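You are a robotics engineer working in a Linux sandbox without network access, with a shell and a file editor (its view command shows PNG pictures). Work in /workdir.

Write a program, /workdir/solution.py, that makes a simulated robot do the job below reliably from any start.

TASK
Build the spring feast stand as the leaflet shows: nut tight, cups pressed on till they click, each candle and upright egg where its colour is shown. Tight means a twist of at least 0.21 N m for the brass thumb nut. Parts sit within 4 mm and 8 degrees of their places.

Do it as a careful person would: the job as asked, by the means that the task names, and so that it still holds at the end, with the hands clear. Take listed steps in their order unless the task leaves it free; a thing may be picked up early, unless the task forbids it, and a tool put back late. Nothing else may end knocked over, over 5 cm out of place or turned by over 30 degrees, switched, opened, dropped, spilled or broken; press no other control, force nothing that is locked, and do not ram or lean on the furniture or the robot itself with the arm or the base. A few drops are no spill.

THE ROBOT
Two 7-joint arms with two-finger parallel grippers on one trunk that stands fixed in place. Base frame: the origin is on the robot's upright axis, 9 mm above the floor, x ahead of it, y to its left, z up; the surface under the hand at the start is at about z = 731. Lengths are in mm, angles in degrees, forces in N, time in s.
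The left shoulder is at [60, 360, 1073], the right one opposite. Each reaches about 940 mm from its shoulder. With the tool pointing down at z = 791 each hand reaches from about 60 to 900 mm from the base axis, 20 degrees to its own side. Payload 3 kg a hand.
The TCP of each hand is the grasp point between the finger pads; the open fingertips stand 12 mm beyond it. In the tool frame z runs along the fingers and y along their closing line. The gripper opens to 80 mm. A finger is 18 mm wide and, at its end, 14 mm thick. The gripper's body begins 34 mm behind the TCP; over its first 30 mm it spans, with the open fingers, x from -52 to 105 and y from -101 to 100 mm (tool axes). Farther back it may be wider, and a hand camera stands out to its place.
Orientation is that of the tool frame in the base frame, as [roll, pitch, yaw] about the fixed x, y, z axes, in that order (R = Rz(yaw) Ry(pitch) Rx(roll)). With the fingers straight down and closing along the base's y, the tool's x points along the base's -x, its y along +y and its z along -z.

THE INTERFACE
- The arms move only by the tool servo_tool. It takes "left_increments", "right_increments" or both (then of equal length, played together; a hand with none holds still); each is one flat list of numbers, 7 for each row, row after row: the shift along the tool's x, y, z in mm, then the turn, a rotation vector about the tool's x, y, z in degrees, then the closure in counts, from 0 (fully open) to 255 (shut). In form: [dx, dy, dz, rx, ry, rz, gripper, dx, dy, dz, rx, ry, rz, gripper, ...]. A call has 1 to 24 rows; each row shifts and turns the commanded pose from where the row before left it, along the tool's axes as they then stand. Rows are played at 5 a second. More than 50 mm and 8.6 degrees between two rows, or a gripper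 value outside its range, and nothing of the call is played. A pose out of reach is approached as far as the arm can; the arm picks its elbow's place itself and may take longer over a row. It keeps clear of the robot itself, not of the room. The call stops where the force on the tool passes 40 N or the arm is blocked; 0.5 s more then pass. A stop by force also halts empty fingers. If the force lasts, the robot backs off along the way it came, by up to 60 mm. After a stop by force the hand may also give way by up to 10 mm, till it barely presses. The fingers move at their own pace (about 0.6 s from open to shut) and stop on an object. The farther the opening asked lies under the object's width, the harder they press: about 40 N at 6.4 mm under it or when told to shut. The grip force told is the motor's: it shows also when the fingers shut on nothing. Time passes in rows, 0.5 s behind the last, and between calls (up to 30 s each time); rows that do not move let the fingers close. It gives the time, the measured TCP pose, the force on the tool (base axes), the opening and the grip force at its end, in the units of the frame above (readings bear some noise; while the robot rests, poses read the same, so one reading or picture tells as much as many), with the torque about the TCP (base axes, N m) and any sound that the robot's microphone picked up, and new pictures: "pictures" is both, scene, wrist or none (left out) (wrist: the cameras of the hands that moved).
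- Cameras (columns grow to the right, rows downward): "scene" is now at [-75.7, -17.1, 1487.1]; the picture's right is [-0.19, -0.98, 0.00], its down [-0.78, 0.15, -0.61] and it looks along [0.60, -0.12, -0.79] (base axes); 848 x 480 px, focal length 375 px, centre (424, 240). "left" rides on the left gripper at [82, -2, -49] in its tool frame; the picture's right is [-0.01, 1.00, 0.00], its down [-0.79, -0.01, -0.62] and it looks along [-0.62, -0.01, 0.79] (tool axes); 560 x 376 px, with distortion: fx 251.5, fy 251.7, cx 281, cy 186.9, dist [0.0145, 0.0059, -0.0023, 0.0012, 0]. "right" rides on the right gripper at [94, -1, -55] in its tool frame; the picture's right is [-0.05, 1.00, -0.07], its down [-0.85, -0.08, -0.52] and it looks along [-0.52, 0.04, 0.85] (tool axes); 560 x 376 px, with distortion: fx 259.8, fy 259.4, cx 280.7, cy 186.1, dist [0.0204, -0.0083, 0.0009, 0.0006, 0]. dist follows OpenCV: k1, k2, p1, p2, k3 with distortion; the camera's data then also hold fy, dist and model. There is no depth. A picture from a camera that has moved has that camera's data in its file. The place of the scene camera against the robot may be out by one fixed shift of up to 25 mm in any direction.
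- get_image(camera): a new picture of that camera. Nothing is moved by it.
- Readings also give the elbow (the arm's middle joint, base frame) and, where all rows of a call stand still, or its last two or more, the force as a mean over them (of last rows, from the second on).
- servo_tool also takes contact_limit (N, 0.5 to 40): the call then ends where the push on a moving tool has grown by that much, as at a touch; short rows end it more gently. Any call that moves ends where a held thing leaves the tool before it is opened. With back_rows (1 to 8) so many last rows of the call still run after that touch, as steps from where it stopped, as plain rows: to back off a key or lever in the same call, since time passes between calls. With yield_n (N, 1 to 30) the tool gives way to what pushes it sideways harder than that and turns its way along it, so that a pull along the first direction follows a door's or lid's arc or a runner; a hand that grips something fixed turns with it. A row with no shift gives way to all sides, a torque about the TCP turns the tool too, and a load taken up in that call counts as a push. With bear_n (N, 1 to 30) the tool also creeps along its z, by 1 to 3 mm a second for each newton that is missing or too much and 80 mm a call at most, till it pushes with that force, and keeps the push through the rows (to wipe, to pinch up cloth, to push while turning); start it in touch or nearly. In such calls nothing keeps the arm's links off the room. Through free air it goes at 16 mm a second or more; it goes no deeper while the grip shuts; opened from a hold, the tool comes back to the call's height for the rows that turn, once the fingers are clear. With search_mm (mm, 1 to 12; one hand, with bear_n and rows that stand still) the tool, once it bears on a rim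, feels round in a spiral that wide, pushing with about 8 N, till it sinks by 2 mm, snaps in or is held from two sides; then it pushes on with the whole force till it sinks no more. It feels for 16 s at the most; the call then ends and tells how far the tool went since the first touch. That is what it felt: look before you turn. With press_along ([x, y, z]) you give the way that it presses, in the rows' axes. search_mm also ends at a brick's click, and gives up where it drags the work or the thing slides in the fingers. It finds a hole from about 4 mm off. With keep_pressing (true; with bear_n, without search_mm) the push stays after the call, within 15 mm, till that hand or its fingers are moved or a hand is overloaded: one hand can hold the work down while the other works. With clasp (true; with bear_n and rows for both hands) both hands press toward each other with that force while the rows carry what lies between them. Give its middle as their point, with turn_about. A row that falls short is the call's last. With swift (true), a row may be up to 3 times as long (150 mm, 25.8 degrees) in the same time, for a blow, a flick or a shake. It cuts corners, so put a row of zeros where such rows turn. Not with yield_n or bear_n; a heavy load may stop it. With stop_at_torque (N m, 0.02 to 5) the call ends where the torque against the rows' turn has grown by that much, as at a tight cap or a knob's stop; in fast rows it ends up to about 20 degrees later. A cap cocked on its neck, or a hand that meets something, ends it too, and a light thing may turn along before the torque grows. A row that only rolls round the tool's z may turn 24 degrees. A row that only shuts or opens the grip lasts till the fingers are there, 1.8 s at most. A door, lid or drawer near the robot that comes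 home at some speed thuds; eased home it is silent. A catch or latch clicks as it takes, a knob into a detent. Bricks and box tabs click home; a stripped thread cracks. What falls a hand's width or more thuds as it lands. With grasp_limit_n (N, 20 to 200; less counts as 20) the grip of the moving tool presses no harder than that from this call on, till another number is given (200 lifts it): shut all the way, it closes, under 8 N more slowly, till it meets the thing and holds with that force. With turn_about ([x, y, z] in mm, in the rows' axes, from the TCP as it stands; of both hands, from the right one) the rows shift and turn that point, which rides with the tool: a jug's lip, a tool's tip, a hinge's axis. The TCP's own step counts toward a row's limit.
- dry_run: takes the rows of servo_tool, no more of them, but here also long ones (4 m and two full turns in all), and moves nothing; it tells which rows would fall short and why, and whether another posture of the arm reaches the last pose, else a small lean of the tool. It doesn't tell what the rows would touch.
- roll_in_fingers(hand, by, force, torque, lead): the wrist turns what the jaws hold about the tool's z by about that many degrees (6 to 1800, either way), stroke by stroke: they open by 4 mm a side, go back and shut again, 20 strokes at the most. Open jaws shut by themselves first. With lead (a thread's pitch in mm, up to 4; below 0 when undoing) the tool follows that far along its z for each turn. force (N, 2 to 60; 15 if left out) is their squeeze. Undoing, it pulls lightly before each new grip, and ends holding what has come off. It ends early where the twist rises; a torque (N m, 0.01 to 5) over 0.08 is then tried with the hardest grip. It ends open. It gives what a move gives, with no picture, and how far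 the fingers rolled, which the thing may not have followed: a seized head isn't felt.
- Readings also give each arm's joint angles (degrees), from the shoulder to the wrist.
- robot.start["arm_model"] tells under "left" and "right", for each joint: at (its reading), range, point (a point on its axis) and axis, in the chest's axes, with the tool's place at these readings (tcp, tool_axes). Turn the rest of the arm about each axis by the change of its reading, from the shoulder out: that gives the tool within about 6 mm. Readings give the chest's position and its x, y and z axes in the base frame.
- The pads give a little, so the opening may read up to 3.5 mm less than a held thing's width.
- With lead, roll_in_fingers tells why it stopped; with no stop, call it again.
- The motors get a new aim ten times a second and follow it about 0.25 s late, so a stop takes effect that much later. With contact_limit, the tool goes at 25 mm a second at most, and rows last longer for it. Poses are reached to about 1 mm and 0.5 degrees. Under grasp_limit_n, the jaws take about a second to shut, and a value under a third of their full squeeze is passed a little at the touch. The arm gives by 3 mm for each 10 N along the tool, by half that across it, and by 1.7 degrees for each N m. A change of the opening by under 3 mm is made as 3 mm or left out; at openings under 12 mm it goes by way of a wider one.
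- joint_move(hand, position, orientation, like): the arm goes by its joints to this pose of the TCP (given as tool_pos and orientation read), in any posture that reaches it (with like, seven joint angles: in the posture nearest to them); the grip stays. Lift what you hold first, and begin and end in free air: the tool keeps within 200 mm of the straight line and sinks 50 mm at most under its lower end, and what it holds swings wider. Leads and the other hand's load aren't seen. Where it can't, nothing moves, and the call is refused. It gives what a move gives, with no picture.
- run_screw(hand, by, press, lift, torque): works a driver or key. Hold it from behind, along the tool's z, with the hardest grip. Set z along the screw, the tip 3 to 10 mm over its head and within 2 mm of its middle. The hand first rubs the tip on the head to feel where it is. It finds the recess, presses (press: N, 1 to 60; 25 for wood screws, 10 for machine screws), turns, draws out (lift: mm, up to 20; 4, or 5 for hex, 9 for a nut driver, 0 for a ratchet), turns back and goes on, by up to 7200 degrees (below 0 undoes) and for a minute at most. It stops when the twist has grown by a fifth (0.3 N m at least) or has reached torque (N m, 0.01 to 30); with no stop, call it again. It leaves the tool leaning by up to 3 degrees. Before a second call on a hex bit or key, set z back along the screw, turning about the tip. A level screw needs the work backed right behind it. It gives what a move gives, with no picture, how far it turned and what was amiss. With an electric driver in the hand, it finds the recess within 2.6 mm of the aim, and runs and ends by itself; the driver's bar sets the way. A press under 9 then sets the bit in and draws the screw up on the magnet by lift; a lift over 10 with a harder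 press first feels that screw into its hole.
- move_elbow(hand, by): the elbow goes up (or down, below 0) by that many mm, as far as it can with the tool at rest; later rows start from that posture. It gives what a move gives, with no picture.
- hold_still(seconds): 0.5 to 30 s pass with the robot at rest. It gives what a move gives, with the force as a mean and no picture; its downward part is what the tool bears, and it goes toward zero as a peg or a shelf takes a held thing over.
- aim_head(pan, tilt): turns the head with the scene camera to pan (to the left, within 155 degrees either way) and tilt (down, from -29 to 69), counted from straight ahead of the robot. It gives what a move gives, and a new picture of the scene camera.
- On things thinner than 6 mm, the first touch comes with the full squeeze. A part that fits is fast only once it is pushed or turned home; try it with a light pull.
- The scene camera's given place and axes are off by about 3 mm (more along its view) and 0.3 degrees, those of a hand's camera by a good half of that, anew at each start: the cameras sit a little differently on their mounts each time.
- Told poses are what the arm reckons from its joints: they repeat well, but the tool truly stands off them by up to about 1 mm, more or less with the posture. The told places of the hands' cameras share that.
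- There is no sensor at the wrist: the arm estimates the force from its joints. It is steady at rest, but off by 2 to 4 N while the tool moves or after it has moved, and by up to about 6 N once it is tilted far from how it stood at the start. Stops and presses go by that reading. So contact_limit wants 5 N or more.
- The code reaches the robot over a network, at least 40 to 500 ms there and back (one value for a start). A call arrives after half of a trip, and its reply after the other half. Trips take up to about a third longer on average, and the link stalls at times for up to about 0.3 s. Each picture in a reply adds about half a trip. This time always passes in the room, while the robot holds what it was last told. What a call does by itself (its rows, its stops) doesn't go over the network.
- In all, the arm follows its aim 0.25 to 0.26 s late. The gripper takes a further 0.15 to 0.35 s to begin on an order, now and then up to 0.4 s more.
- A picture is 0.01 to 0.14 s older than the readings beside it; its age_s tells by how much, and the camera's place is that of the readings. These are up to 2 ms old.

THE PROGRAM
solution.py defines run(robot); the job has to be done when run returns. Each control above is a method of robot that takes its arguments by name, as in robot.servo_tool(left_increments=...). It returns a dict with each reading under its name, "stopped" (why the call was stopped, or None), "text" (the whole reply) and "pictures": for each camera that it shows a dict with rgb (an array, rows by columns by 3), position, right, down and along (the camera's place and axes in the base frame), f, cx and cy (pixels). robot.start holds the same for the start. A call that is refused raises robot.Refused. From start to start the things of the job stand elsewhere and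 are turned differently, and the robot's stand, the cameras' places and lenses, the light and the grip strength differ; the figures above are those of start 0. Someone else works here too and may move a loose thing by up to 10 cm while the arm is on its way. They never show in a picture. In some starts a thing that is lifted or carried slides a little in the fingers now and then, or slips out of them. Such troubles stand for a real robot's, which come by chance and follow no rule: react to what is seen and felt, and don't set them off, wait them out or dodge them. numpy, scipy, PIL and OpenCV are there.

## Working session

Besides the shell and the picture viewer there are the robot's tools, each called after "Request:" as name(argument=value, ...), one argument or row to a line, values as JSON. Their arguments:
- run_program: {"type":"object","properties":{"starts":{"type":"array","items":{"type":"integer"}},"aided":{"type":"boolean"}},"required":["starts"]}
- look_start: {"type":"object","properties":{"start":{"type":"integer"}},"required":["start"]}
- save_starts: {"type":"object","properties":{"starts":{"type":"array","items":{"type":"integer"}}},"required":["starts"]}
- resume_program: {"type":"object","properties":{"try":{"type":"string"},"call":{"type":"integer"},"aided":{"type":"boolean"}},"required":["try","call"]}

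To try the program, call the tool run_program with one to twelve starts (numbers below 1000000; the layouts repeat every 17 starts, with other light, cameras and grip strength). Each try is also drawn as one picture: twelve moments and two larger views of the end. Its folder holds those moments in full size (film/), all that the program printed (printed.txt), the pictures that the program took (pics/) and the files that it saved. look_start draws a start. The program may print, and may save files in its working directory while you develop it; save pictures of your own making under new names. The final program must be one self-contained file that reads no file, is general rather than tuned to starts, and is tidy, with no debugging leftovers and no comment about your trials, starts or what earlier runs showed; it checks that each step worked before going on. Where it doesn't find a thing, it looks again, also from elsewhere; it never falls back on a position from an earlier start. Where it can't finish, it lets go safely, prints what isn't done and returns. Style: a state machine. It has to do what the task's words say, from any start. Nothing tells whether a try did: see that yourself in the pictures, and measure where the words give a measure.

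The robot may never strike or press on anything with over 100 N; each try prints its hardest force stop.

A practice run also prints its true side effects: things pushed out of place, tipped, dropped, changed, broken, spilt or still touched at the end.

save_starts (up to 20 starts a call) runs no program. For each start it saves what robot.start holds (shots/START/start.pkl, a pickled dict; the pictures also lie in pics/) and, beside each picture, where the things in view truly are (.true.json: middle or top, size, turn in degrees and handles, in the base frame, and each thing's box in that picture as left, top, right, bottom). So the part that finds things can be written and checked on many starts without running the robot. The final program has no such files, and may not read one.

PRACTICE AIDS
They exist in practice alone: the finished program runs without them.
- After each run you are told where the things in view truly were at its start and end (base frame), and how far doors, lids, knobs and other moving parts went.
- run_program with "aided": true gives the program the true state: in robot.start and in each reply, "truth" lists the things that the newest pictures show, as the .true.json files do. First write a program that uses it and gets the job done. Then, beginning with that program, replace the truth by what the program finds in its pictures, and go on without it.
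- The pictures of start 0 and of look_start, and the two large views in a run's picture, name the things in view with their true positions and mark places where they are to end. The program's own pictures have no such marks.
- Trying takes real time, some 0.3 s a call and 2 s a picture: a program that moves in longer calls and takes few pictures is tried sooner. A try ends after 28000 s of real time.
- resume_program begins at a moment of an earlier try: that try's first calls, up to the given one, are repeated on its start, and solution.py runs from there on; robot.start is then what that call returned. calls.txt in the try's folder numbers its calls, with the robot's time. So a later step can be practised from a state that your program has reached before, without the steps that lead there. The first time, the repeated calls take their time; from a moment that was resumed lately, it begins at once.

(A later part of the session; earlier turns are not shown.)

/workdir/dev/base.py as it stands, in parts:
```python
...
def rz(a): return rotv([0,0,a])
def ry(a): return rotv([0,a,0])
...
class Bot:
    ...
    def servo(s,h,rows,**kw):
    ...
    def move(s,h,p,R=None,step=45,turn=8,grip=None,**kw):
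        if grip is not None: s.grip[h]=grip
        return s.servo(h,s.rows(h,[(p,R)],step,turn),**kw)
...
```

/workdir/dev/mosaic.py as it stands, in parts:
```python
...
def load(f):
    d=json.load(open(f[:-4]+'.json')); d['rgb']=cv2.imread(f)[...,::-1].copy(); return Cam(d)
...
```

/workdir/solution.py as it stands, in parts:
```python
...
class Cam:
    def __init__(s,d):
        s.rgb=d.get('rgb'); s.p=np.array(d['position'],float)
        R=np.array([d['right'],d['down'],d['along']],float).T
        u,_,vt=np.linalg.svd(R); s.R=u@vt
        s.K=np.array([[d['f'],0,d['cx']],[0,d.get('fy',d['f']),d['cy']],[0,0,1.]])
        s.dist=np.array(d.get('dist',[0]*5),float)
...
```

View /workdir/v/a.png

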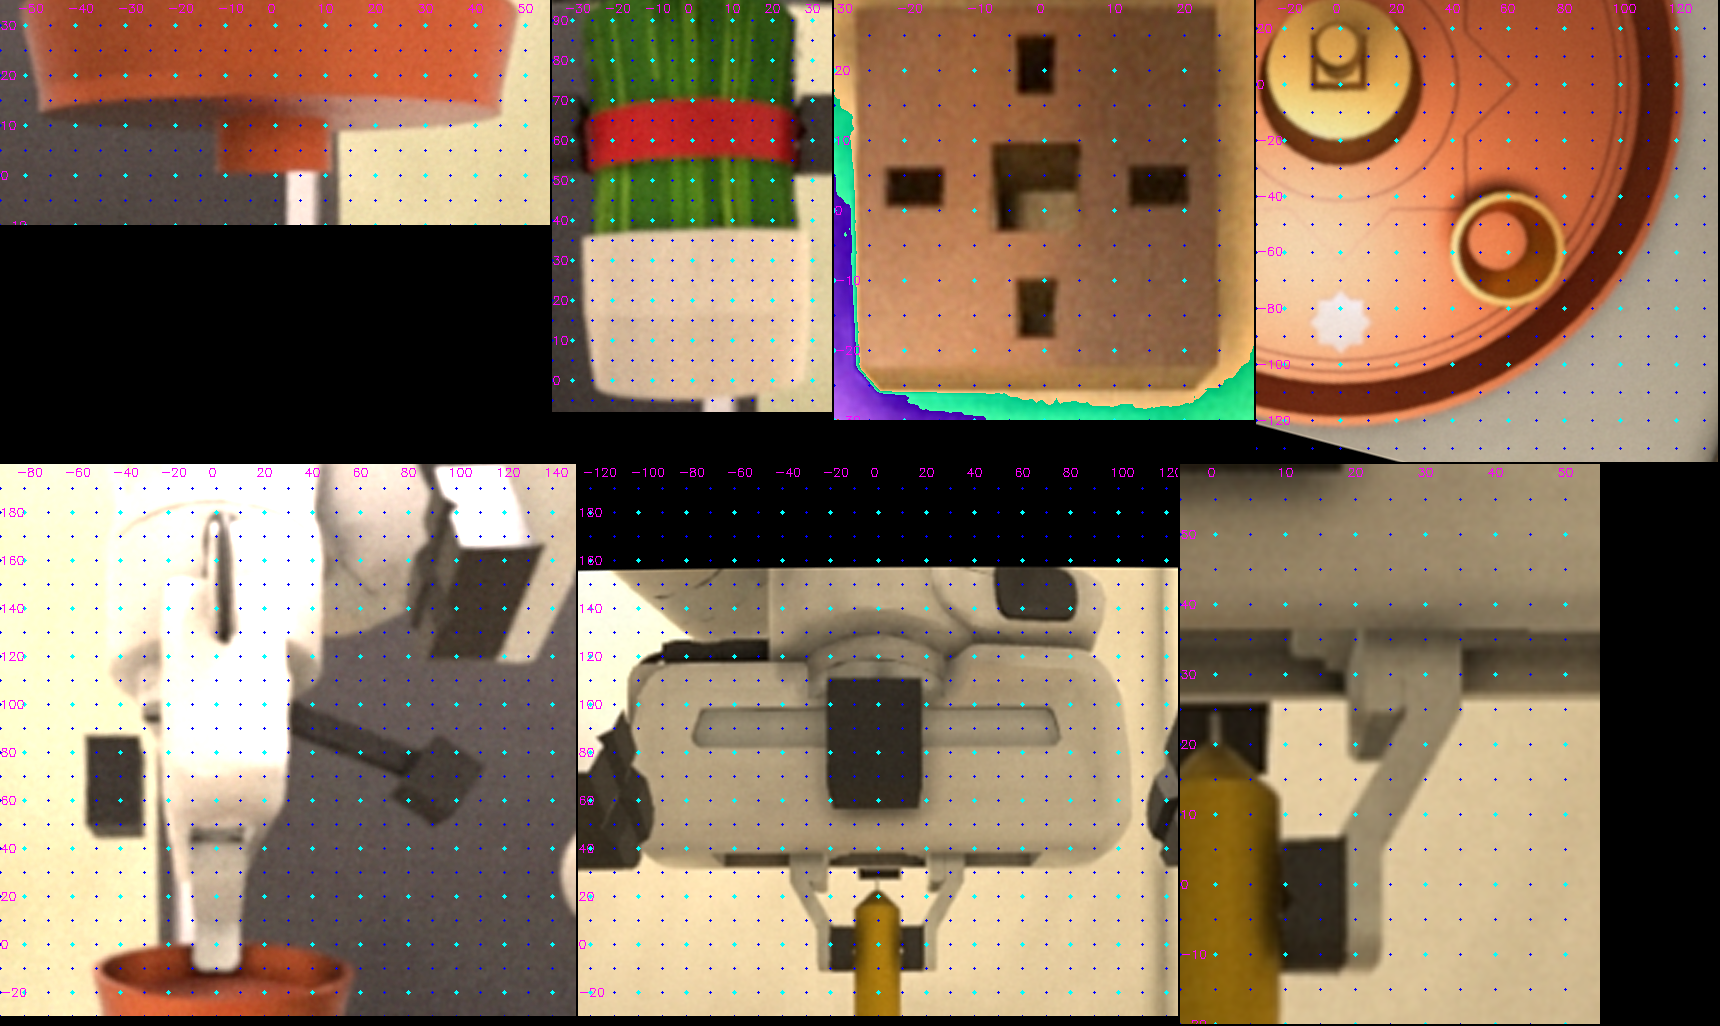

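```bash
cd /workdir && mkdir -p src
cat > src/a_geometry.py <<'EOF'
"""Builds the spring feast stand that the leaflet shows.

Every part has a geometric model, which is fitted to pictures from the hand cameras.
Grasps and paths are planned against the fitted scene, and a state machine takes the
leaflet's steps in order, checking each by sight and touch. Units: mm, degrees, N.
"""
import itertools
import math
from dataclasses import dataclass, field
from functools import cached_property, lru_cache

import cv2
import numpy as np
from scipy.optimize import least_squares
from scipy.spatial import ConvexHull, cKDTree
from scipy.spatial.transform import Rotation

# ---------------------------------------------------------------- geometry

X, Y, Z = np.eye(3)
ORIGIN = np.zeros(3)
norm = np.linalg.norm


def vec(*values):
    return np.array(values, float)


def unit(v):
    return v / np.maximum(norm(v, axis=-1, keepdims=True), 1e-12)


def turn(axis, degrees=1.0):
    """The rotation matrix of the rotation vector axis * degrees."""
    return cv2.Rodrigues(np.radians(np.asarray(axis, float) * degrees))[0]


def turn_vector(R):
    return Rotation.from_matrix(R).as_rotvec(degrees=True)


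def angle(a, b):
    return math.degrees(math.acos(np.clip(unit(a) @ unit(b), -1, 1)))


def swing(a, b):
    """The shortest rotation vector that takes direction a to direction b."""
    return unit(np.cross(a, b) + 1e-9 * X) * angle(a, b)


def heading(v):
    return math.degrees(math.atan2(v[1], v[0]))


def wrap(degrees, period=360):
    return (degrees + period / 2) % period - period / 2


def flat(v):
    return v * vec(1, 1, 0)


def ramp(x, zero, one):
    return np.clip((x - zero) / (one - zero), 0, 1)


class Pose:
    """A rigid transform. Calling it maps points; @ chains two of them."""

    def __init__(self, p=ORIGIN, R=np.eye(3)):
        self.p, self.R = np.array(p, float), np.array(R, float)

    def __call__(self, points):
        return np.asarray(points, float) @ self.R.T + self.p

    def __matmul__(self, other):
        return Pose(self(other.p), self.R @ other.R)

    @property
    def inverse(self):
        return Pose(-self.p @ self.R, self.R.T)

    @property
    def tilt(self):
        return angle(self.R[:, 2], Z)

    @property
    def yaw(self):
        return heading(self.R[:, 0])

    def local(self, points):
        return (points - self.p) @ self.R

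    def shifted(self, by):
        return Pose(self.p + by, self.R)

    def turned(self, R, about):
        return Pose(about + R @ (self.p - about), R @ self.R)


def level(p, yaw=0.0):
    return Pose(p, turn(Z, yaw))


DOWN = np.diag([-1.0, 1.0, -1.0])


EOF
cat > src/b_shapes.py <<'EOF'
# ---------------------------------------------------------------- shapes


class Solid:
    """A convex body of one colour."""

    def __init__(self, vertices, colour):
        self.vertices, self.colour = np.asarray(vertices, float), colour
        self.centre = (self.vertices.min(0) + self.vertices.max(0)) / 2
        self.radius = norm(self.vertices - self.centre, axis=1).max()

    @cached_property
    def hull(self):
        return ConvexHull(self.vertices)

    @cached_property
    def planes(self):
        return np.unique(self.hull.equations.round(4), axis=0)

    def entry(self, eye, rays, margin=0.0):
        """How far along each ray from the eye the body begins (inf where it is missed)."""
        depth = np.full(len(rays), np.inf)
        way = self.centre - eye
        near = way @ way - np.maximum(rays @ way, 0) ** 2 < (self.radius + margin) ** 2
        if near.any():
            slope = rays[near] @ self.planes[:, :3].T + 1e-12
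            t = (margin - self.planes[:, 3] - self.planes[:, :3] @ eye) / slope
            first, last = np.where(slope < 0, t, 0).max(1), np.where(slope > 0, t, np.inf).min(1)
            depth[near] = np.where(first < last, first, np.inf)
        return depth

    def surface(self, spacing):
        """Points all over the body's faces."""
        points = []
        for face in self.vertices[self.hull.simplices]:
            sides = norm(np.roll(face, 1, 0) - np.roll(face, -1, 0), axis=1)
            a, b, c = np.roll(face, -sides.argmin(), 0)
            u, v = (np.linspace(0, 1, math.ceil(s / spacing) + 1) for s in (sides.max(), sides.min()))
            points.append((a + u[:, None, None] * (b + v[:, None] * (c - b) - a)).reshape(-1, 3))
        return thin(np.vstack(points), spacing / 2)


def thin(points, cell):
    return points[np.unique(np.round(points / cell), axis=0, return_index=True)[1]]


@dataclass
class Mark:
    """A closed edge drawn on a surface; it has the colour on its left, seen against facing."""
    points: np.ndarray
    facing: np.ndarray
    colour: str


def circle(radius, z, n=32, at=ORIGIN):
    a = np.arange(n) * 2 * np.pi / n
    radius *= 1 + (np.pi / n) ** 2 / 4
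    return np.column_stack([radius * np.cos(a), radius * np.sin(a), np.full(n, float(z))]) + at


def rectangle(x0, x1, y0, y1, z):
    return vec([x0, y0, z], [x1, y0, z], [x1, y1, z], [x0, y1, z])


def lathe(profile, colour, n=32, at=ORIGIN):
    return Solid(np.vstack([circle(r, z, n, at) for r, z in profile]), colour)


def wall(profile, colour, n, at=ORIGIN):
    """A ring with this cross-section, as n convex segments."""
    rings = np.array([circle(r, z, n, at) for r, z in profile])
    return [Solid(np.vstack([rings[:, i - 1], rings[:, i]]), colour) for i in range(n)]


def block(x0, x1, y0, y1, z0, z1, colour):
    return Solid(np.vstack([rectangle(x0, x1, y0, y1, z) for z in (z0, z1)]), colour)


def prism(outline, thickness, colour):
    return Solid([(x, side * thickness / 2, z) for x, z in outline for side in (-1, 1)], colour)


def patch(points, colour, facing=Z):
    points = points if facing[2] > 0 else points[::-1]
    return Mark(points, np.tile(facing, (len(points), 1)), colour)


def band(lower, upper, colour):
    rings = circle(*lower), circle(*upper)[::-1]
    return [Mark(ring, unit(flat(ring)), colour) for ring in rings]


class Shape:
    """A thing's model: outline solids as it is seen, bulk solids as it takes up room."""

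    def __init__(self, outline, marks=(), bulk=None, spacing=3.0):
        self.outline, self.marks, self.bulk, self.spacing = outline, marks, bulk or outline, spacing
        self.vertices = np.vstack([s.vertices for s in self.bulk])
        self.centre = (self.vertices.min(0) + self.vertices.max(0)) / 2
        self.radius = norm(self.vertices - self.centre, axis=1).max()

    def scaled(self, scale):
        outline, bulk = ([Solid(s.vertices * scale, s.colour) for s in solids]
                         for solids in (self.outline, self.bulk))
        marks = [Mark(m.points * scale, m.facing, m.colour) for m in self.marks]
        return Shape(outline, marks, bulk, self.spacing)

    @cached_property
    def cloud(self):
        return np.vstack([s.surface(self.spacing) for s in self.bulk])


# Nominal sizes; the whole set shares one scale, which is measured on the stand.
TRAY_RADIUS, TRAY_RIM, TRAY_FLOOR = 126.3, 14.0, 4.0
RING_CIRCLE, RING_TOP, EGG_SEAT = 82.5, 18.0, 6.3
STAR_CIRCLE = 90.0
FLANGE_TOP, ROD_TOP, ROD_RADIUS = 82.3, 129.6, 3.5
HUB_HALF, HUB_HEIGHT, SOCKET_CIRCLE = 25.65, 19.8, 17.4
ARM_THICKNESS, ARM_TOP, TENON_LENGTH, ARM_REACH, DISC_TOP, PEG_TOP = 4.9, 8.9, 17.8, 76.0, 11.9, 18.8
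DISH_HEIGHT, DISH_FLOOR, DISH_RADIUS = 27.7, 14.8, 47.9
NUT_HEIGHT, NUT_RADIUS = 13.4, 13.7
CUP_HEIGHT, CUP_RADIUS = 29.7, 9.85
POT_HEIGHT, POT_RADIUS = 86.8, 26.2
CANDLE_HEIGHT, CANDLE_RADIUS = 83.8, 9.8
EGG_HEIGHT, EGG_RADIUS, EGG_WAIST = 51.3, 19.5, 22.5
QUARTERS = [turn(Z, 90 * k) for k in range(4)]
RING_PLACES = [turn(Z, 45 + 90 * k) @ (RING_CIRCLE * X) for k in range(4)]
COLOURS = ("red", "green", "blue", "yellow")


def stand_shape():
    """The stand's x axis points from the white star through the post."""
    post = [lathe([(12.5, 73), (16.6, 78), (16.6, FLANGE_TOP)], "brass"),
            block(-5.8, 5.8, -5.8, 5.8, FLANGE_TOP, 99, "brass"),
            lathe([(ROD_RADIUS, 99), (ROD_RADIUS, ROD_TOP)], "brass", 16)]
    stem = [lathe([(31, TRAY_FLOOR), (10, 19)], "brass", 16), lathe([(10, 19), (16, 43), (9, 73)], "brass", 16)]
    tray = [lathe([(121, 0), (TRAY_RADIUS, TRAY_RIM)], "copper", 96)]
    bulk = [lathe([(121, 0), (121, TRAY_FLOOR)], "copper")] + post + stem
    bulk += wall([(117, TRAY_FLOOR), (121, 0), (TRAY_RADIUS, TRAY_RIM), (123, TRAY_RIM)], "copper", 32)
    marks = []
    for at in RING_PLACES:
        bulk += wall([(11, TRAY_FLOOR), (14, TRAY_FLOOR), (19.7, RING_TOP), (17, RING_TOP)], "brass", 10, at)
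        marks += [patch(circle(19.7, RING_TOP, 32, at), "light"), patch(circle(17, RING_TOP, 32, at), "dark")]
    return Shape(tray + post, marks, bulk, 5.0)


def egg_shape(colour):
    profile = [(6.3, 0), (11.3, 3), (15.3, 7.5), (18, 13), (19.3, 19), (EGG_RADIUS, 23), (18.9, 28.5),
               (17, 35), (14, 41), (10.3, 46), (6.3, 49.5), (2.5, EGG_HEIGHT)]
    marks = [] if colour == "yellow" else band((19.5, 25.3), (18.8, 29.3), "light")
    return Shape([lathe(profile, colour, 24)], marks)


def hub_shape():
    holes = [rectangle(-6.1, 6.1, -6.1, 6.1, 0)]
    holes += [rectangle(SOCKET_CIRCLE - 4.1, SOCKET_CIRCLE + 4.1, -2.65, 2.65, 0) @ R.T for R in QUARTERS]
    marks = [patch(hole + HUB_HEIGHT * Z, "dark") for hole in holes] + [patch(hole, "dark", -Z) for hole in holes]
    return Shape([block(-HUB_HALF, HUB_HALF, -HUB_HALF, HUB_HALF, 0, HUB_HEIGHT, "walnut")], marks)


def arm_shape():
    """The origin is where the tenon leaves the hub; x runs out to the peg."""
    upper = [(-3.95, ARM_TOP), (15.8, ARM_TOP), (33.6, -3), (53.3, -3), (69, 6), (80, 6)]
    lower = [(-3.95, 0), (14.8, 0), (33.6, -11.9), (55.3, -11.9), (71, -3), (80, -3)]
    bar = [prism(upper[i:i + 2] + lower[i:i + 2], ARM_THICKNESS, "brass") for i in range(5)]
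    tenon = [(side * x, z) for x, z in ((3.95, 0), (3.95, 2 - TENON_LENGTH), (3, -TENON_LENGTH)) for side in (-1, 1)]
    at = ARM_REACH * X
    head = [lathe([(4, 3), (8.9, 9), (8.9, DISC_TOP)], "brass", 24, at),
            lathe([(3, DISC_TOP), (3, PEG_TOP - 2), (1.8, PEG_TOP)], "brass", 12, at)]
    return Shape(bar + [prism(tenon, ARM_THICKNESS, "brass")] + head)


def dish_shape():
    boss = lathe([(11, 0), (11, 12)], "copper", 16)
    bulk = [boss, lathe([(44, 12), (44, DISH_FLOOR)], "copper")]
    bulk += wall([(41.5, DISH_FLOOR), (44, 12), (DISH_RADIUS, DISH_HEIGHT), (45, DISH_HEIGHT)], "copper", 20)
    marks = [patch(circle(4.1, DISH_FLOOR, 16), "dark"), patch(circle(45, DISH_HEIGHT, 48), "dark")]
    return Shape([boss, lathe([(44, 12), (DISH_RADIUS, DISH_HEIGHT)], "copper", 48)], marks, bulk)


def nut_shape():
    marks = [patch(circle(4, NUT_HEIGHT, 16), "dark"), patch(circle(4, 0, 16), "dark", -Z)]
    return Shape([lathe([(NUT_RADIUS, 0), (NUT_RADIUS, NUT_HEIGHT)], "brass")], marks)


def cup_shape():
    return Shape([lathe([(CUP_RADIUS, 0), (CUP_RADIUS, CUP_HEIGHT)], "brass"),
                  lathe([(CUP_RADIUS, 7.5), (18.7, 9.3), (18.7, 10.9)], "brass")],
                 [patch(circle(7.4, CUP_HEIGHT), "dark")])


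def pot_shape():
    return Shape([lathe([(24.7, 0), (27, 18), (27.5, 37.5)], "white"),
                  lathe([(POT_RADIUS, 37.5), (POT_RADIUS, 53.5)], "green"),
                  lathe([(POT_RADIUS, 53.5), (POT_RADIUS, 66.5)], "red"),
                  lathe([(POT_RADIUS, 66.5), (POT_RADIUS, POT_HEIGHT)], "green")],
                 band((POT_RADIUS, 53.5), (POT_RADIUS, 66.5), "red"))


def candle_shape(colour):
    return Shape([lathe([(4.8, 0), (5.6, 1.5), (5.6, 22.5)], colour, 24),
                  lathe([(5.6, 22.5), (CANDLE_RADIUS, 26), (CANDLE_RADIUS, 77), (1.5, CANDLE_HEIGHT)], colour, 24)])


BUILDERS = {"stand": stand_shape, "egg": egg_shape, "hub": hub_shape, "arm": arm_shape, "dish": dish_shape,
            "nut": nut_shape, "cup": cup_shape, "pot": pot_shape, "candle": candle_shape}


@lru_cache(maxsize=None)
def shape_of(kind, colour=None, scale=1.0):
    return (BUILDERS[kind](colour) if colour else BUILDERS[kind]()).scaled(scale)


@lru_cache(maxsize=None)
def fingers_shape(opening):
    """Both fingers in the tool's frame."""
    solids = []
    for side in (-1, 1):
        for section, half in (([(0, 12), (14, 12), (14, -6.5), (0, -6.5)], 9),
                              ([(8, -6.5), (14, -6.5), (26, -27), (26, -36), (8, -36)], 10.5)):
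            solids.append(Solid([(x, side * (opening / 2 + y), z) for y, z in section for x in (-half, half)], "finger"))
    return Shape(solids)


EOF
cat > src/c_vision.py <<'EOF'
# ---------------------------------------------------------------- vision

# Soft limits of each colour: hue and saturation, each as (out, in, in, out).
PALETTE = {
    "brass": ((22, 29, 50, 58), (0.54, 0.66, 2, 3)),
    "yellow": ((30, 36, 54, 62), (0.62, 0.76, 2, 3)),
    "red": ((-30, -18, 6, 11), (0.45, 0.6, 2, 3)),
    "green": ((68, 85, 160, 180), (0.3, 0.45, 2, 3)),
    "blue": ((190, 205, 245, 265), (0.3, 0.45, 2, 3)),
    "copper": ((3, 8, 23, 28), (0.42, 0.54, 2, 3)),
    "walnut": ((-25, -8, 22, 30), (0.15, 0.28, 0.62, 0.75)),
    "wood": ((20, 26, 45, 54), (0.2, 0.3, 0.54, 0.66)),
    "white": ((-99, -98, 398, 399), (-2, -1, 0.15, 0.3)),
}


def sample(image, uv):
    """The image's values at these pixel positions, of any shape."""
    shape = uv.shape[:-1]
    uv = np.nan_to_num(uv.reshape(-1, 2)).clip(-9, 9999).astype(np.float32)
    count = len(uv)
    grid = np.pad(uv, ((0, 256 - count % 256), (0, 0))).reshape(-1, 256, 2)
    values = cv2.remap(image, grid, None, cv2.INTER_LINEAR, borderMode=cv2.BORDER_REPLICATE)
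    return values.reshape((-1,) + image.shape[2:])[:count].reshape(shape + image.shape[2:])


def camera_pose(picture):
    u, _, vt = np.linalg.svd(np.column_stack([picture["right"], picture["down"], picture["along"]]))
    return Pose(picture["position"], u @ vt)


class View:
    """A picture with its camera. in_front holds (shape, pose) of what rode with the hand."""

    def __init__(self, picture, pose, gain=np.ones(3), in_front=()):
        self.raw, self.pose, self.in_front = np.asarray(picture["rgb"]), pose, list(in_front)
        self.focal = vec(picture["f"], picture.get("fy", picture["f"]))
        self.middle = vec(picture["cx"], picture["cy"]) - 0.5
        self.distortion = np.asarray(picture.get("dist", np.zeros(5)), float)
        self.size = vec(*self.raw.shape[1::-1])
        self.balance(gain)

    def balance(self, gain):
        self.gain, self.maps = np.float32(gain), {}

    @property
    def rgb(self):
        return cv2.GaussianBlur(self.raw * self.gain, (0, 0), 0.7)

    def likeness(self, colour):
        """For each pixel, from 0 to 1, how well it matches the colour."""
        if colour not in self.maps:
            hue, saturation, value = cv2.split(cv2.cvtColor(self.rgb, cv2.COLOR_RGB2HSV))
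            hue = np.where(hue > 300, hue - 360, hue)
            match = ramp(value, 10, 22)
            for channel, (a, b, c, d) in zip((hue, saturation), PALETTE[colour]):
                match = match * ramp(channel, a, b) * ramp(channel, d, c)
            self.maps[colour] = (match * 255).astype(np.uint8)
        return self.maps[colour] / np.float32(255)

    def project(self, points):
        q = self.pose.local(points)
        depth = np.maximum(q[..., 2], 1.0)
        x, y = q[..., 0] / depth, q[..., 1] / depth
        k1, k2, p1, p2, k3 = self.distortion
        r2 = np.minimum(x * x + y * y, 3.0)
        radial = 1 + r2 * (k1 + r2 * (k2 + r2 * k3))
        skew = 2 * (p1 * y.clip(-2, 2) + p2 * x.clip(-2, 2))
        return np.stack([x * (radial + skew) + p2 * r2, y * (radial + skew) + p1 * r2], -1) * self.focal + self.middle

    def rays(self, uv):
        uv = np.asarray(uv, float)
        plain = cv2.undistortPoints(((uv - self.middle) / self.focal).reshape(-1, 1, 2), np.eye(3), self.distortion)
        rays = unit(np.column_stack([plain[:, 0], np.ones(len(plain))])) @ self.pose.R.T
        return rays.reshape(uv.shape[:-1] + (3,))

    def on_level(self, uv, z):
        rays = self.rays(uv)
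        return self.pose.p + rays * ((z - self.pose.p[2]) / np.minimum(rays[..., 2], -0.01))[..., None]

    def inside(self, uv, border=4):
        return np.all((uv > border) & (uv < self.size - 1 - border), axis=-1)

    def zoom(self, point):
        """Pixels to a millimetre at this point."""
        return self.focal[0] / max(norm(point - self.pose.p), 1.0)

    def sees(self, points, others=(), margin=1.0):
        """Which points are in the picture with none of the other things before them."""
        seen = self.inside(self.project(points))
        way = points - self.pose.p
        for _, depth in self.entries(unit(way), [*others, *self.in_front], margin):
            seen &= depth > norm(way, axis=1) - 2 * margin
        return seen

    def entries(self, rays, things, margin):
        """Each solid of these things near the rays, with where the rays enter it."""
        for shape, pose in things:
            eye, local = pose.local(self.pose.p), rays @ pose.R
            way = shape.centre - eye
            if len(rays) and way @ way - max((local @ way).max(), 0) ** 2 < (shape.radius + margin) ** 2:
                for solid in shape.bulk:
                    yield solid, solid.entry(eye, local, margin)

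    def silhouette(self, shape, pose):
        mask = np.zeros(self.raw.shape[:2], np.uint8)
        for solid in shape.outline:
            points = pose(solid.vertices)
            points = points[self.pose.local(points)[:, 2] > 10]
            if len(points) > 2:
                corners = (self.project(points).clip(-4000, 4000) * 8).astype(np.int32)
                cv2.fillConvexPoly(mask, cv2.convexHull(corners), 1, shift=3)
        return mask

    def blobs(self, colour, skip=None, least=10):
        """Patches of the colour, each as an array of its pixels."""
        mask = self.likeness(colour) > 0.5
        if skip is not None:
            mask &= skip == 0
        count, labels, stats, _ = cv2.connectedComponentsWithStats(mask.astype(np.uint8))
        return [np.argwhere(labels[y:y + h, x:x + w] == i)[:, ::-1] + (x, y)
                for i, (x, y, w, h, area) in enumerate(stats) if i and area >= least]


def along_loop(view, loop, spacing):
    """Evenly spread picture points on a closed line: segment index, point and right-hand normal."""
    uv = view.project(loop)
    steps = np.roll(uv, -1, 0) - uv
    lengths = np.minimum(norm(steps, axis=1), 2000) + 1e-9
    ends = np.cumsum(lengths)
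    at = np.arange(spacing / 2, ends[-1], spacing)
    index = np.searchsorted(ends, at)
    share = 1 - (ends[index] - at) / lengths[index]
    points = loop[index] + share[:, None] * (np.roll(loop, -1, 0) - loop)[index]
    return index, points, unit(steps[index])[:, ::-1] * (-1, 1)


def expected_edges(view, shape, pose, others):
    """The visible edge points of a posed shape, their outward picture normals and inner colours."""
    spacing = np.clip(view.zoom(pose(shape.centre)) * shape.radius / 25, 1.5, 4.0)
    found = []
    for number, solid in enumerate(shape.outline):
        vertices = pose(solid.vertices)
        hull = cv2.convexHull(view.project(vertices).astype(np.float32), clockwise=True, returnPoints=False)
        found.append((*along_loop(view, vertices[hull[:, 0]], spacing)[1:], solid.colour, number))
    for mark in shape.marks:
        index, points, normals = along_loop(view, pose(mark.points), spacing)
        front = np.sum(mark.facing[index] @ pose.R.T * unit(view.pose.p - points), axis=1) > 0.25
        found.append((points[front], normals[front], mark.colour, -1))
    points, normals = (np.vstack([f[k] for f in found]) for k in (0, 1))
    colours, owner = (np.repeat([f[k] for f in found], [len(f[0]) for f in found]) for k in (2, 3))
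    uv = view.project(points)
    keep = view.inside(uv)
    points, normals, colours, owner, uv = (a[keep] for a in (points, normals, colours, owner, uv))
    if not len(points):
        return points, normals, colours
    on_outline = owner >= 0
    rays, distance = view.rays(uv + 1.5 * normals * on_outline[:, None]), norm(points - view.pose.p, axis=1)
    keep = np.ones(len(points), bool)
    for number, solid in enumerate(shape.outline):
        depth = solid.entry(pose.local(view.pose.p), rays @ pose.R)
        keep &= ~(on_outline & (owner != number) & np.isfinite(depth) & (colours == solid.colour))
    for things, margin in (([(shape, pose)], -0.3), ([*others, *view.in_front], 1.2)):
        for solid, depth in view.entries(rays, things, margin):
            keep &= (depth > distance - 1.5) & ~(on_outline & np.isfinite(depth) & (colours == solid.colour))
    return points[keep], normals[keep], colours[keep]


def find_edges(view, rgb, uv, normals, colours, reach):
    """Along each normal: how far off the likeliest real edge lies (pixels), and how clear it is."""
    offsets = np.arange(-math.ceil(reach) - 2, math.ceil(reach) + 2.1, 0.5)
    lines = uv[:, None] + offsets[:, None] * normals[:, None]
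    profile = sample(rgb, lines)
    change = (profile[:, 5:-3] - profile[:, 3:-5]) / (profile.mean((1, 2))[:, None, None] + 25)
    strength = norm(change, axis=2)
    fitting = np.zeros_like(strength)
    for colour in set(colours):
        rows = colours == colour
        if colour in ("dark", "light"):
            fitting[rows] = 0.7 * (change[rows].sum(2) * (1 if colour == "dark" else -1) > 0)
        else:
            like = sample(view.likeness(colour), lines[rows])
            inner, outer = like[:, 1:-7], like[:, 8:]
            fitting[rows] = (0.15 + 0.85 * inner) * (1 - (0.3 if colour == "white" else 0.85) * outer)
    peak = (strength[:, 1:-1] >= strength[:, :-2]) & (strength[:, 1:-1] > strength[:, 2:])
    clarity = (fitting * strength / (strength + 0.05) * ramp(strength, 0.015, 0.04))[:, 1:-1] * peak
    offsets = offsets[5:-5]
    best = np.argmax(clarity * np.exp(-(offsets / reach) ** 2), axis=1)
    rows = np.arange(len(uv))
    before, at, after = (strength[rows, best + k] for k in range(3))
    fraction = np.clip((after - before) / np.maximum(4 * at - 2 * before - 2 * after, 1e-9), -0.5, 0.5)
    return offsets[best] + fraction / 2, np.minimum(clarity[rows, best] * 2.5, 1)


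@dataclass
class Fit:
    pose: Pose
    support: float  # the share of expected edge points that were found in place
    count: int
    scale: float = 1.0


def fit_shape(shape, pose, views, others=(), slack=(10, 10, 10, 20, 20, 20), reaches=(8, 5, 3, 2),
              frame=None, stretch=1e-4):
    """Moves the shape until its edges lie on those in the views.

    slack is the expected error of the given pose along and about the axes of frame
    (by default the base's axes at the shape's middle), stretch that of its size.
    """
    frame = frame or Pose(pose(shape.centre))
    prior = np.diag(1 / vec(*slack[:3], *np.radians(slack[3:]), stretch, 0.1) ** 2)
    total, pivot, nominal = np.zeros(8), frame.p, shape
    images = [view.rgb for view in views]
    for reach in reaches:
        rows = []
        for view, rgb in zip(views, images):
            points, normals, colours = expected_edges(view, shape, pose, others)
            if len(points):
                uv = view.project(points)
                slope = np.column_stack([np.sum((view.project(points + 0.1 * axis) - uv) * normals, 1) / 0.1
                                         for axis in frame.R.T])
                lever = (points - pivot) @ frame.R
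                rows.append(np.column_stack([slope, np.cross(lever, slope), np.sum(lever * slope, 1), np.ones(len(uv)),
                                             *find_edges(view, rgb, uv, normals, colours, reach)]))
        if not rows:
            return Fit(pose, 0.0, 0)
        rows = np.vstack(rows)
        jacobian, offset, clarity = rows[:, :8], rows[:, 8], rows[:, 9]
        step = np.zeros(8)
        for width in (reach, reach / 2, reach / 3, reach / 4):
            weight = clarity / (1 + ((offset - jacobian @ step) / width) ** 2) ** 2
            step = np.linalg.solve(jacobian.T * weight @ jacobian + prior, jacobian.T * weight @ offset - prior @ total)
        total[:7] += step[:7]
        pose = pose.turned(turn(frame.R @ np.degrees(step[3:6])), pivot)
        pose = pose.shifted(frame.R @ step[:3] + step[6] * (pose.p - pivot))
        pivot = pivot + frame.R @ step[:3]
        if stretch > 1e-3:
            shape = nominal.scaled(1 + total[6])
    in_place = ramp(np.abs(offset - jacobian @ step), 1.4, 0.7) * ramp(clarity, 0.1, 0.5)
    return Fit(pose, float(in_place.mean()), len(rows), 1 + total[6])


EOF
cat > dev/lib.py <<'EOF'
"""exec all of src/ into this namespace + offline helpers"""
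import glob, json, pickle, sys, time, os
for _f in sorted(glob.glob('/workdir/src/*.py')): exec(compile(open(_f).read(),_f,'exec'))
np.set_printoptions(precision=2,suppress=True,linewidth=200)
def picture(f):
    d=json.load(open(f[:-4]+'.json')); d['rgb']=cv2.imread(f)[...,::-1].copy(); return d
def loadview(f,gain=np.ones(3)):
    d=picture(f); return View(d,camera_pose(d),gain)
def overlay(view,things,others=(),size=300,full=False):
    """crop around things with expected edges drawn (green found / red not); flipped upright"""
    uv=np.vstack([view.project(p(s.vertices)) for s,p in things]).clip(0,view.size)
    c=(uv.min(0)+uv.max(0))/2; h=max((uv.max(0)-uv.min(0)).max()*0.65,15)
    W=H=size
    if full: c=view.size/2; h=c[0]; H=int(size*view.size[1]/view.size[0])
    k=size/(2*h); M=np.array([[-k,0,W/2+k*c[0]],[0,-k,H/2+k*c[1]]])
    im=cv2.warpAffine(np.clip(view.raw*view.gain,0,255).astype(np.uint8)[...,::-1],M,(W,H),flags=cv2.INTER_CUBIC)
    for s,p in things:
        P,n,col=expected_edges(view,s,p,[o for o in others if o[1] is not p])
        if not len(P): continue
        u=view.project(P); off,cl=find_edges(view,view.rgb,u,n,col,2)
        for q,o,c_ in zip(u@M[:,:2].T+M[:,2],off,cl):
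            x,y=int(round(q[0])),int(round(q[1]))
            if 0<=x<W and 0<=y<H: im[y:y+1+(k>3),x:x+1+(k>3)]=(0,255,0) if abs(o)<1 and c_>0.3 else (255,0,255)
    return im
def sheet(ims,cols,f='v/a.png'):
    h=max(i.shape[0] for i in ims); w=max(i.shape[1] for i in ims)
    M=np.zeros((-(-len(ims)//cols)*h,cols*w,3),np.uint8)
    for k,i in enumerate(ims): M[k//cols*h:k//cols*h+i.shape[0],k%cols*w:k%cols*w+i.shape[1]]=i
    cv2.imwrite(f,M)
def label(im,t):
    cv2.putText(im,t,(3,12),0,0.42,(0,0,0),3); cv2.putText(im,t,(3,12),0,0.42,(255,255,255),1); return im
EOF
cat > dev/t1.py <<'EOF'
exec(open('/workdir/dev/lib.py').read())
def gain(f,box):
    m=np.median(picture(f)['rgb'][box[1]:box[3],box[0]:box[2]].reshape(-1,3),0); return m.mean()/m
G={'left':gain('runs/003_start0/pics/055_left.png',(50,20,400,150)),'right':gain('runs/003_start0/pics/031_right.png',(20,20,200,200))}
print(G)
A=lambda n:loadview('runs/003_start0/pics/'+n+'.png',G[n[4:]])
B=lambda n:loadview('runs/005_start0/pics/'+n+'.png',G[n[4:]])
CASES={'stand':(None,level([446,-135,731],12),[B('005_right'),B('014_right'),B('010_right'),B('007_right'),B('012_right'),A('023_right'),A('020_right')]),
'arm':(None,Pose([719,219,744],turn(Z,77)@turn(Y,6))@Pose([-40.5,0,-.5]),[B('020_left'),A('055_left'),A('050_left'),A('052_left'),B('018_left')]),
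'cup':(None,level([427,-689,731]),[A('026_right'),A('029_right'),A('031_right')]),
'nut':(None,level([441,387,731]),[A('039_left'),A('041_left'),A('044_left')]),
'dish':(None,level([398,239,739]),[A('044_left'),A('047_left'),B('027_left')]),
'hub':(None,level([372,144,739],-1),[A('044_left'),A('047_left'),B('027_left')]),
'egg':('blue',level([470,-81,975]),[B('100_left'),B('103_left'),B('098_left')]),
'candle':('yellow',level([470,-79,938]),[B('072_left'),B('074_left'),B('070_left')]),
'pot':(None,level([470,82,937.5]),[B('180_right'),B('182_right'),B('178_right')])}
if __name__=='__main__':
  ims=[]
  for k,(col,p,vs) in CASES.items():
    s=shape_of(k,col); t=time.time(); f=fit_shape(s,p,vs,reaches=(20,12,8,5,3,2,2))
    print(k,f.pose.p,round(f.pose.yaw,1),round(f.pose.tilt,1),round(f.support,2),f.count,round(time.time()-t,2))
    ims+=[overlay(v,[(s,f.pose)],size=330) for v in vs[:{'stand':3,'arm':2}.get(k,1)]]
  sheet(ims,4)
EOF
python3 dev/t1.py
```

```text
{'left': array([0.89, 0.96, 1.21]), 'right': array([0.89, 0.97, 1.19])}
stand [ 447.35 -134.38  730.28] 12.0 0.6 0.45 3212 0.36
arm [712.65 181.19 752.04] 76.8 7.7 0.66 661 0.1
cup [ 422.98 -680.85  730.55] -6.0 0.2 0.92 650 0.05
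nut [433.94 376.28 733.98] -13.4 11.2 0.59 421 0.04
dish [398.05 239.83 742.27] -0.8 2.5 0.43 973 0.07
hub [374.03 146.1  741.8 ] -1.0 0.7 0.64 832 0.07
egg [470.21 -81.68 975.54] 0.2 5.6 0.76 556 0.05
candle [470.48 -79.88 938.65] 10.7 0.6 0.85 338 0.04
pot [469.52  86.05 937.26] 16.1 2.6 0.56 818 0.1
```

View /workdir/v/a.png

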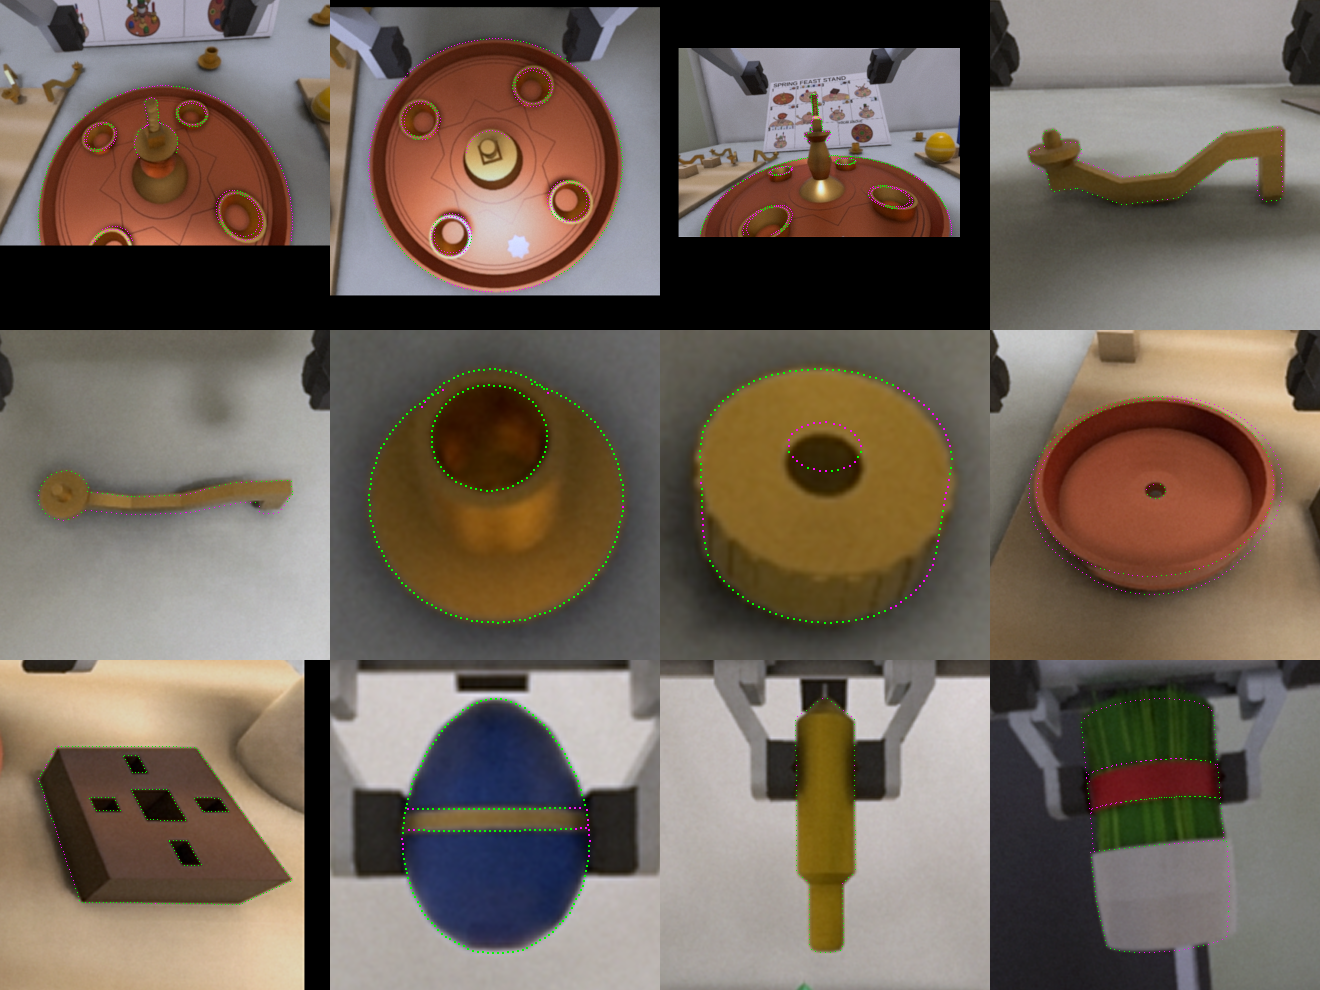

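```bash
cd /workdir
cat > dev/e4.py <<'EOF'
def run(robot):
    b=Bot(robot); out=[]
    def own(h):
        a=b.mount[h][1][:,2]; return math.degrees(math.atan2(-a[0],a[2]))
    def look(h,name,t,d,tilt,yaw=0):
        R=rz(yaw)@ry(own(h)-tilt)@DOWN
        mp,mR=b.mount[h]; cp=np.asarray(t,float)-d*(R@mR)[:,2]
        b.servo(h,b.rows(h,[(cp-R@mp,R)],25)+[[0]*6+[b.grip[h]]])
        r=robot.get_image(camera=h); out.append((h,name,r['pictures'][h],{k:v for k,v in r.items() if k not in('pictures','truth')}))
    home={'left':[450,330,1000],'right':[450,-450,1000]}
    for h in home: b.move(h,home[h],DOWN)
    S=np.array([446,-135,830])
    for h,sg in (('right',1),('left',-1)):
        for yaw in (-60,0,60,120,170): look(h,'stand',S,150,own(h),sg*yaw)
        for yaw,tilt in ((140,15),(90,60),(30,60),(0,10)): look(h,'stand',S,130,tilt,sg*yaw)
        b.move(h,home[h],DOWN)
    for yaw,tilt in ((0,20),(-60,35),(-100,40),(-30,60),(40,60),(100,40),(60,10)): look('right','cup',[423,-681,750],170,tilt,yaw) if yaw<=0 and tilt<50 else None
    b.move('right',home['right'],DOWN)
    for yaw,tilt in ((0,15),(0,55),(-45,35),(-90,55),(-90,20),(-130,35),(-170,35),(-90,20)): look('left','dish',[390,205,755],175,tilt,yaw)
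    b.move('left',home['left'],DOWN)
    for yaw,tilt in ((0,15),(0,62),(45,35),(90,30),(45,20)): look('left','nut',[434,376,740],140,tilt,yaw)
    b.move('left',home['left'],DOWN)
    for yaw,tilt in ((-13,35),(-13,66),(-50,55),(-103,55),(-103,20),(-140,40),(-60,20)): look('left','arm',[719,219,745],130,tilt,yaw)
    b.move('left',home['left'],DOWN)
    with open('log.txt','w') as f:
        print(out[0][3].keys(),file=f)
        for d in ([0,0,0],[0,0,0],[.3,0,0],[.3,0,0],[.3,0,0],[0,.5,0],[0,-.5,0],[0,0,10],[0,0,10],[0,0,-20],[0,0,20],[0,0,-20]):
            r=b.servo('left',[d+[0]*4]); print(d,r['left_tool_pos'],r['left_orientation'],r['left_wrist_force'],file=f)
        print({k:v for k,v in robot.dry_run(left_increments=[0,0,0,0,0,170,0,-600,0,0,0,0,0,0]).items() if k!='truth'},file=f)
        print({k:v for k,v in robot.dry_run(left_increments=[0,0,10,0,0,0,0]).items() if k!='truth'},file=f)
    pickle.dump(out,open('views.pkl','wb'))
EOF
cat dev/base.py dev/e4.py > solution.py
```

```text
(no output)
```

Request:
run_program(
  starts=[0],
)

```text
start 0: the program ran to its end; ended at 138 s after 104 calls; force stops 0; side effects: none; picture: runs/006_start0/film.png
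truly, at the start (base frame, mm): copper feast stand middle [446.0, -135.0, 795.0], turned -78.0 degrees; walnut hub block middle [372.0, 144.0, 749.0], turned -91.0 degrees; copper top dish middle [398.0, 239.0, 753.0], turned -64.0 degrees; ribboned wheat pot middle [400.0, 58.0, 783.0], turned -112.0 degrees; brass candle arm middle [719.0, 219.0, 744.0], turned 77.0 degrees; red feast candle middle [502.0, -433.0, 781.0], turned -96.0 degrees; red wooden egg middle [232.0, -415.0, 756.0], turned 89.0 degrees; brass candle arm middle [592.0, 84.0, 752.0], turned -151.0 degrees; blue feast candle middle [521.0, -397.0, 781.0], turned -153.0 degrees; blue wooden egg middle [416.0, -495.0, 767.0], turned 162.0 degrees; brass candle arm middle [595.0, 203.0, 756.0], turned 83.0 degrees; green feast candle middle [497.0, -524.0, 781.0], turned 23.0 degrees; green wooden egg middle [426.0, -429.0, 767.0], turned 81.0 degrees; brass candle arm middle [597.0, 2.0, 749.0], turned -14.0 degrees; yellow feast candle middle [516.0, -558.0, 781.0], turned 126.0 degrees; yellow wooden egg middle [506.0, -341.0, 765.0], turned -114.0 degrees
truly, at the end (base frame, mm): copper feast stand middle [446.0, -135.0, 795.0], turned -78.0 degrees; walnut hub block middle [372.0, 144.0, 749.0], turned -91.0 degrees; copper top dish middle [398.0, 239.0, 753.0], turned -64.0 degrees; ribboned wheat pot middle [400.0, 58.0, 783.0], turned -112.0 degrees; brass candle arm middle [719.0, 219.0, 744.0], turned 77.0 degrees; red feast candle middle [502.0, -433.0, 781.0], turned -96.0 degrees; red wooden egg middle [232.0, -415.0, 756.0], turned 89.0 degrees; brass candle arm middle [592.0, 84.0, 752.0], turned -151.0 degrees; blue feast candle middle [521.0, -397.0, 781.0], turned -153.0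 degrees; blue wooden egg middle [416.0, -495.0, 767.0], turned 162.0 degrees; brass candle arm middle [595.0, 203.0, 756.0], turned 83.0 degrees; green feast candle middle [497.0, -524.0, 781.0], turned 23.0 degrees; green wooden egg middle [426.0, -429.0, 767.0], turned 81.0 degrees; brass candle arm middle [597.0, 2.0, 749.0], turned -14.0 degrees; yellow feast candle middle [516.0, -558.0, 781.0], turned 126.0 degrees; yellow wooden egg middle [506.0, -341.0, 765.0], turned -114.0 degrees
STOP stopped in row 6 (left hand): the arm was blocked (forearm on something outside); the commanded pose is now the measured one
STOP stopped in row 8 (left hand): the arm was blocked (forearm on something outside); the commanded pose is now the measured one
STOP stopped in row 9 (left hand): the arm was blocked; the commanded pose is now the measured one
```

```bash
cd /workdir && cat runs/006_start0/log.txt | cut -c1-900
```

```text
dict_keys(['stopped', 'text', 'taken'])
[0, 0, 0] [489.1, 312.3, 972.0] [178.6, -2.2, 171.9] [-0.1, 0.6, -0.6]
[0, 0, 0] [489.1, 312.3, 972.0] [178.6, -2.2, 171.9] [-0.1, 0.6, -0.7]
[0.3, 0, 0] [489.1, 312.3, 972.0] [178.6, -2.2, 171.9] [-0.1, 0.6, -0.6]
[0.3, 0, 0] [488.4, 312.4, 971.9] [178.6, -2.2, 171.8] [0.1, 0.5, -0.4]
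[0.3, 0, 0] [488.6, 312.3, 972.0] [178.6, -2.2, 171.8] [-0.1, 0.5, -0.5]
[0, 0.5, 0] [488.6, 312.3, 971.9] [178.6, -2.2, 171.8] [-0.2, 0.6, -0.5]
[0, -0.5, 0] [488.6, 312.3, 971.9] [178.6, -2.2, 171.8] [-0.2, 0.4, -0.4]
[0, 0, 10] [487.6, 312.5, 962.0] [178.6, -2.3, 171.8] [-0.6, 0.2, 0.5]
[0, 0, 10] [487.9, 312.7, 952.4] [178.6, -2.2, 171.9] [-1.4, 0.9, 0.8]
[0, 0, -20] [488.2, 312.4, 971.8] [178.6, -2.2, 171.8] [-0.8, 0.6, -0.5]
[0, 0, 20] [487.2, 313.5, 952.2] [178.6, -2.3, 171.9] [-0.7, 1.5, 0.6]
[0, 0, -20] [488.4, 312.7, 972.2] [178.6, -2.2, 171.8] [-1.5, 0.6, 0.4]
{'stopped': None, 'text': 'left hand would fall short: row 2 (row 2: joint 2, 4 at its end (1 is at the shoulder); short by 377.0 mm and 0.0 degrees; no clear posture reaches the last pose from here; it does with the tool turned by [0.0, -15.0, 0.0] degrees about the base axes)', 'left hand would fall short': 'row 2 (row 2: joint 2, 4 at its end (1 is at the shoulder); short by 377.0 mm and 0.0 degrees; no clear posture reaches the last pose from here; it does with the tool turned by [0.0, -15.0, 0.0] degrees about the base axes)', 'pictures': {}}
{'stopped': None, 'text': 'every row is in reach', 'every row is in reach': '', 'pictures': {}}
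```

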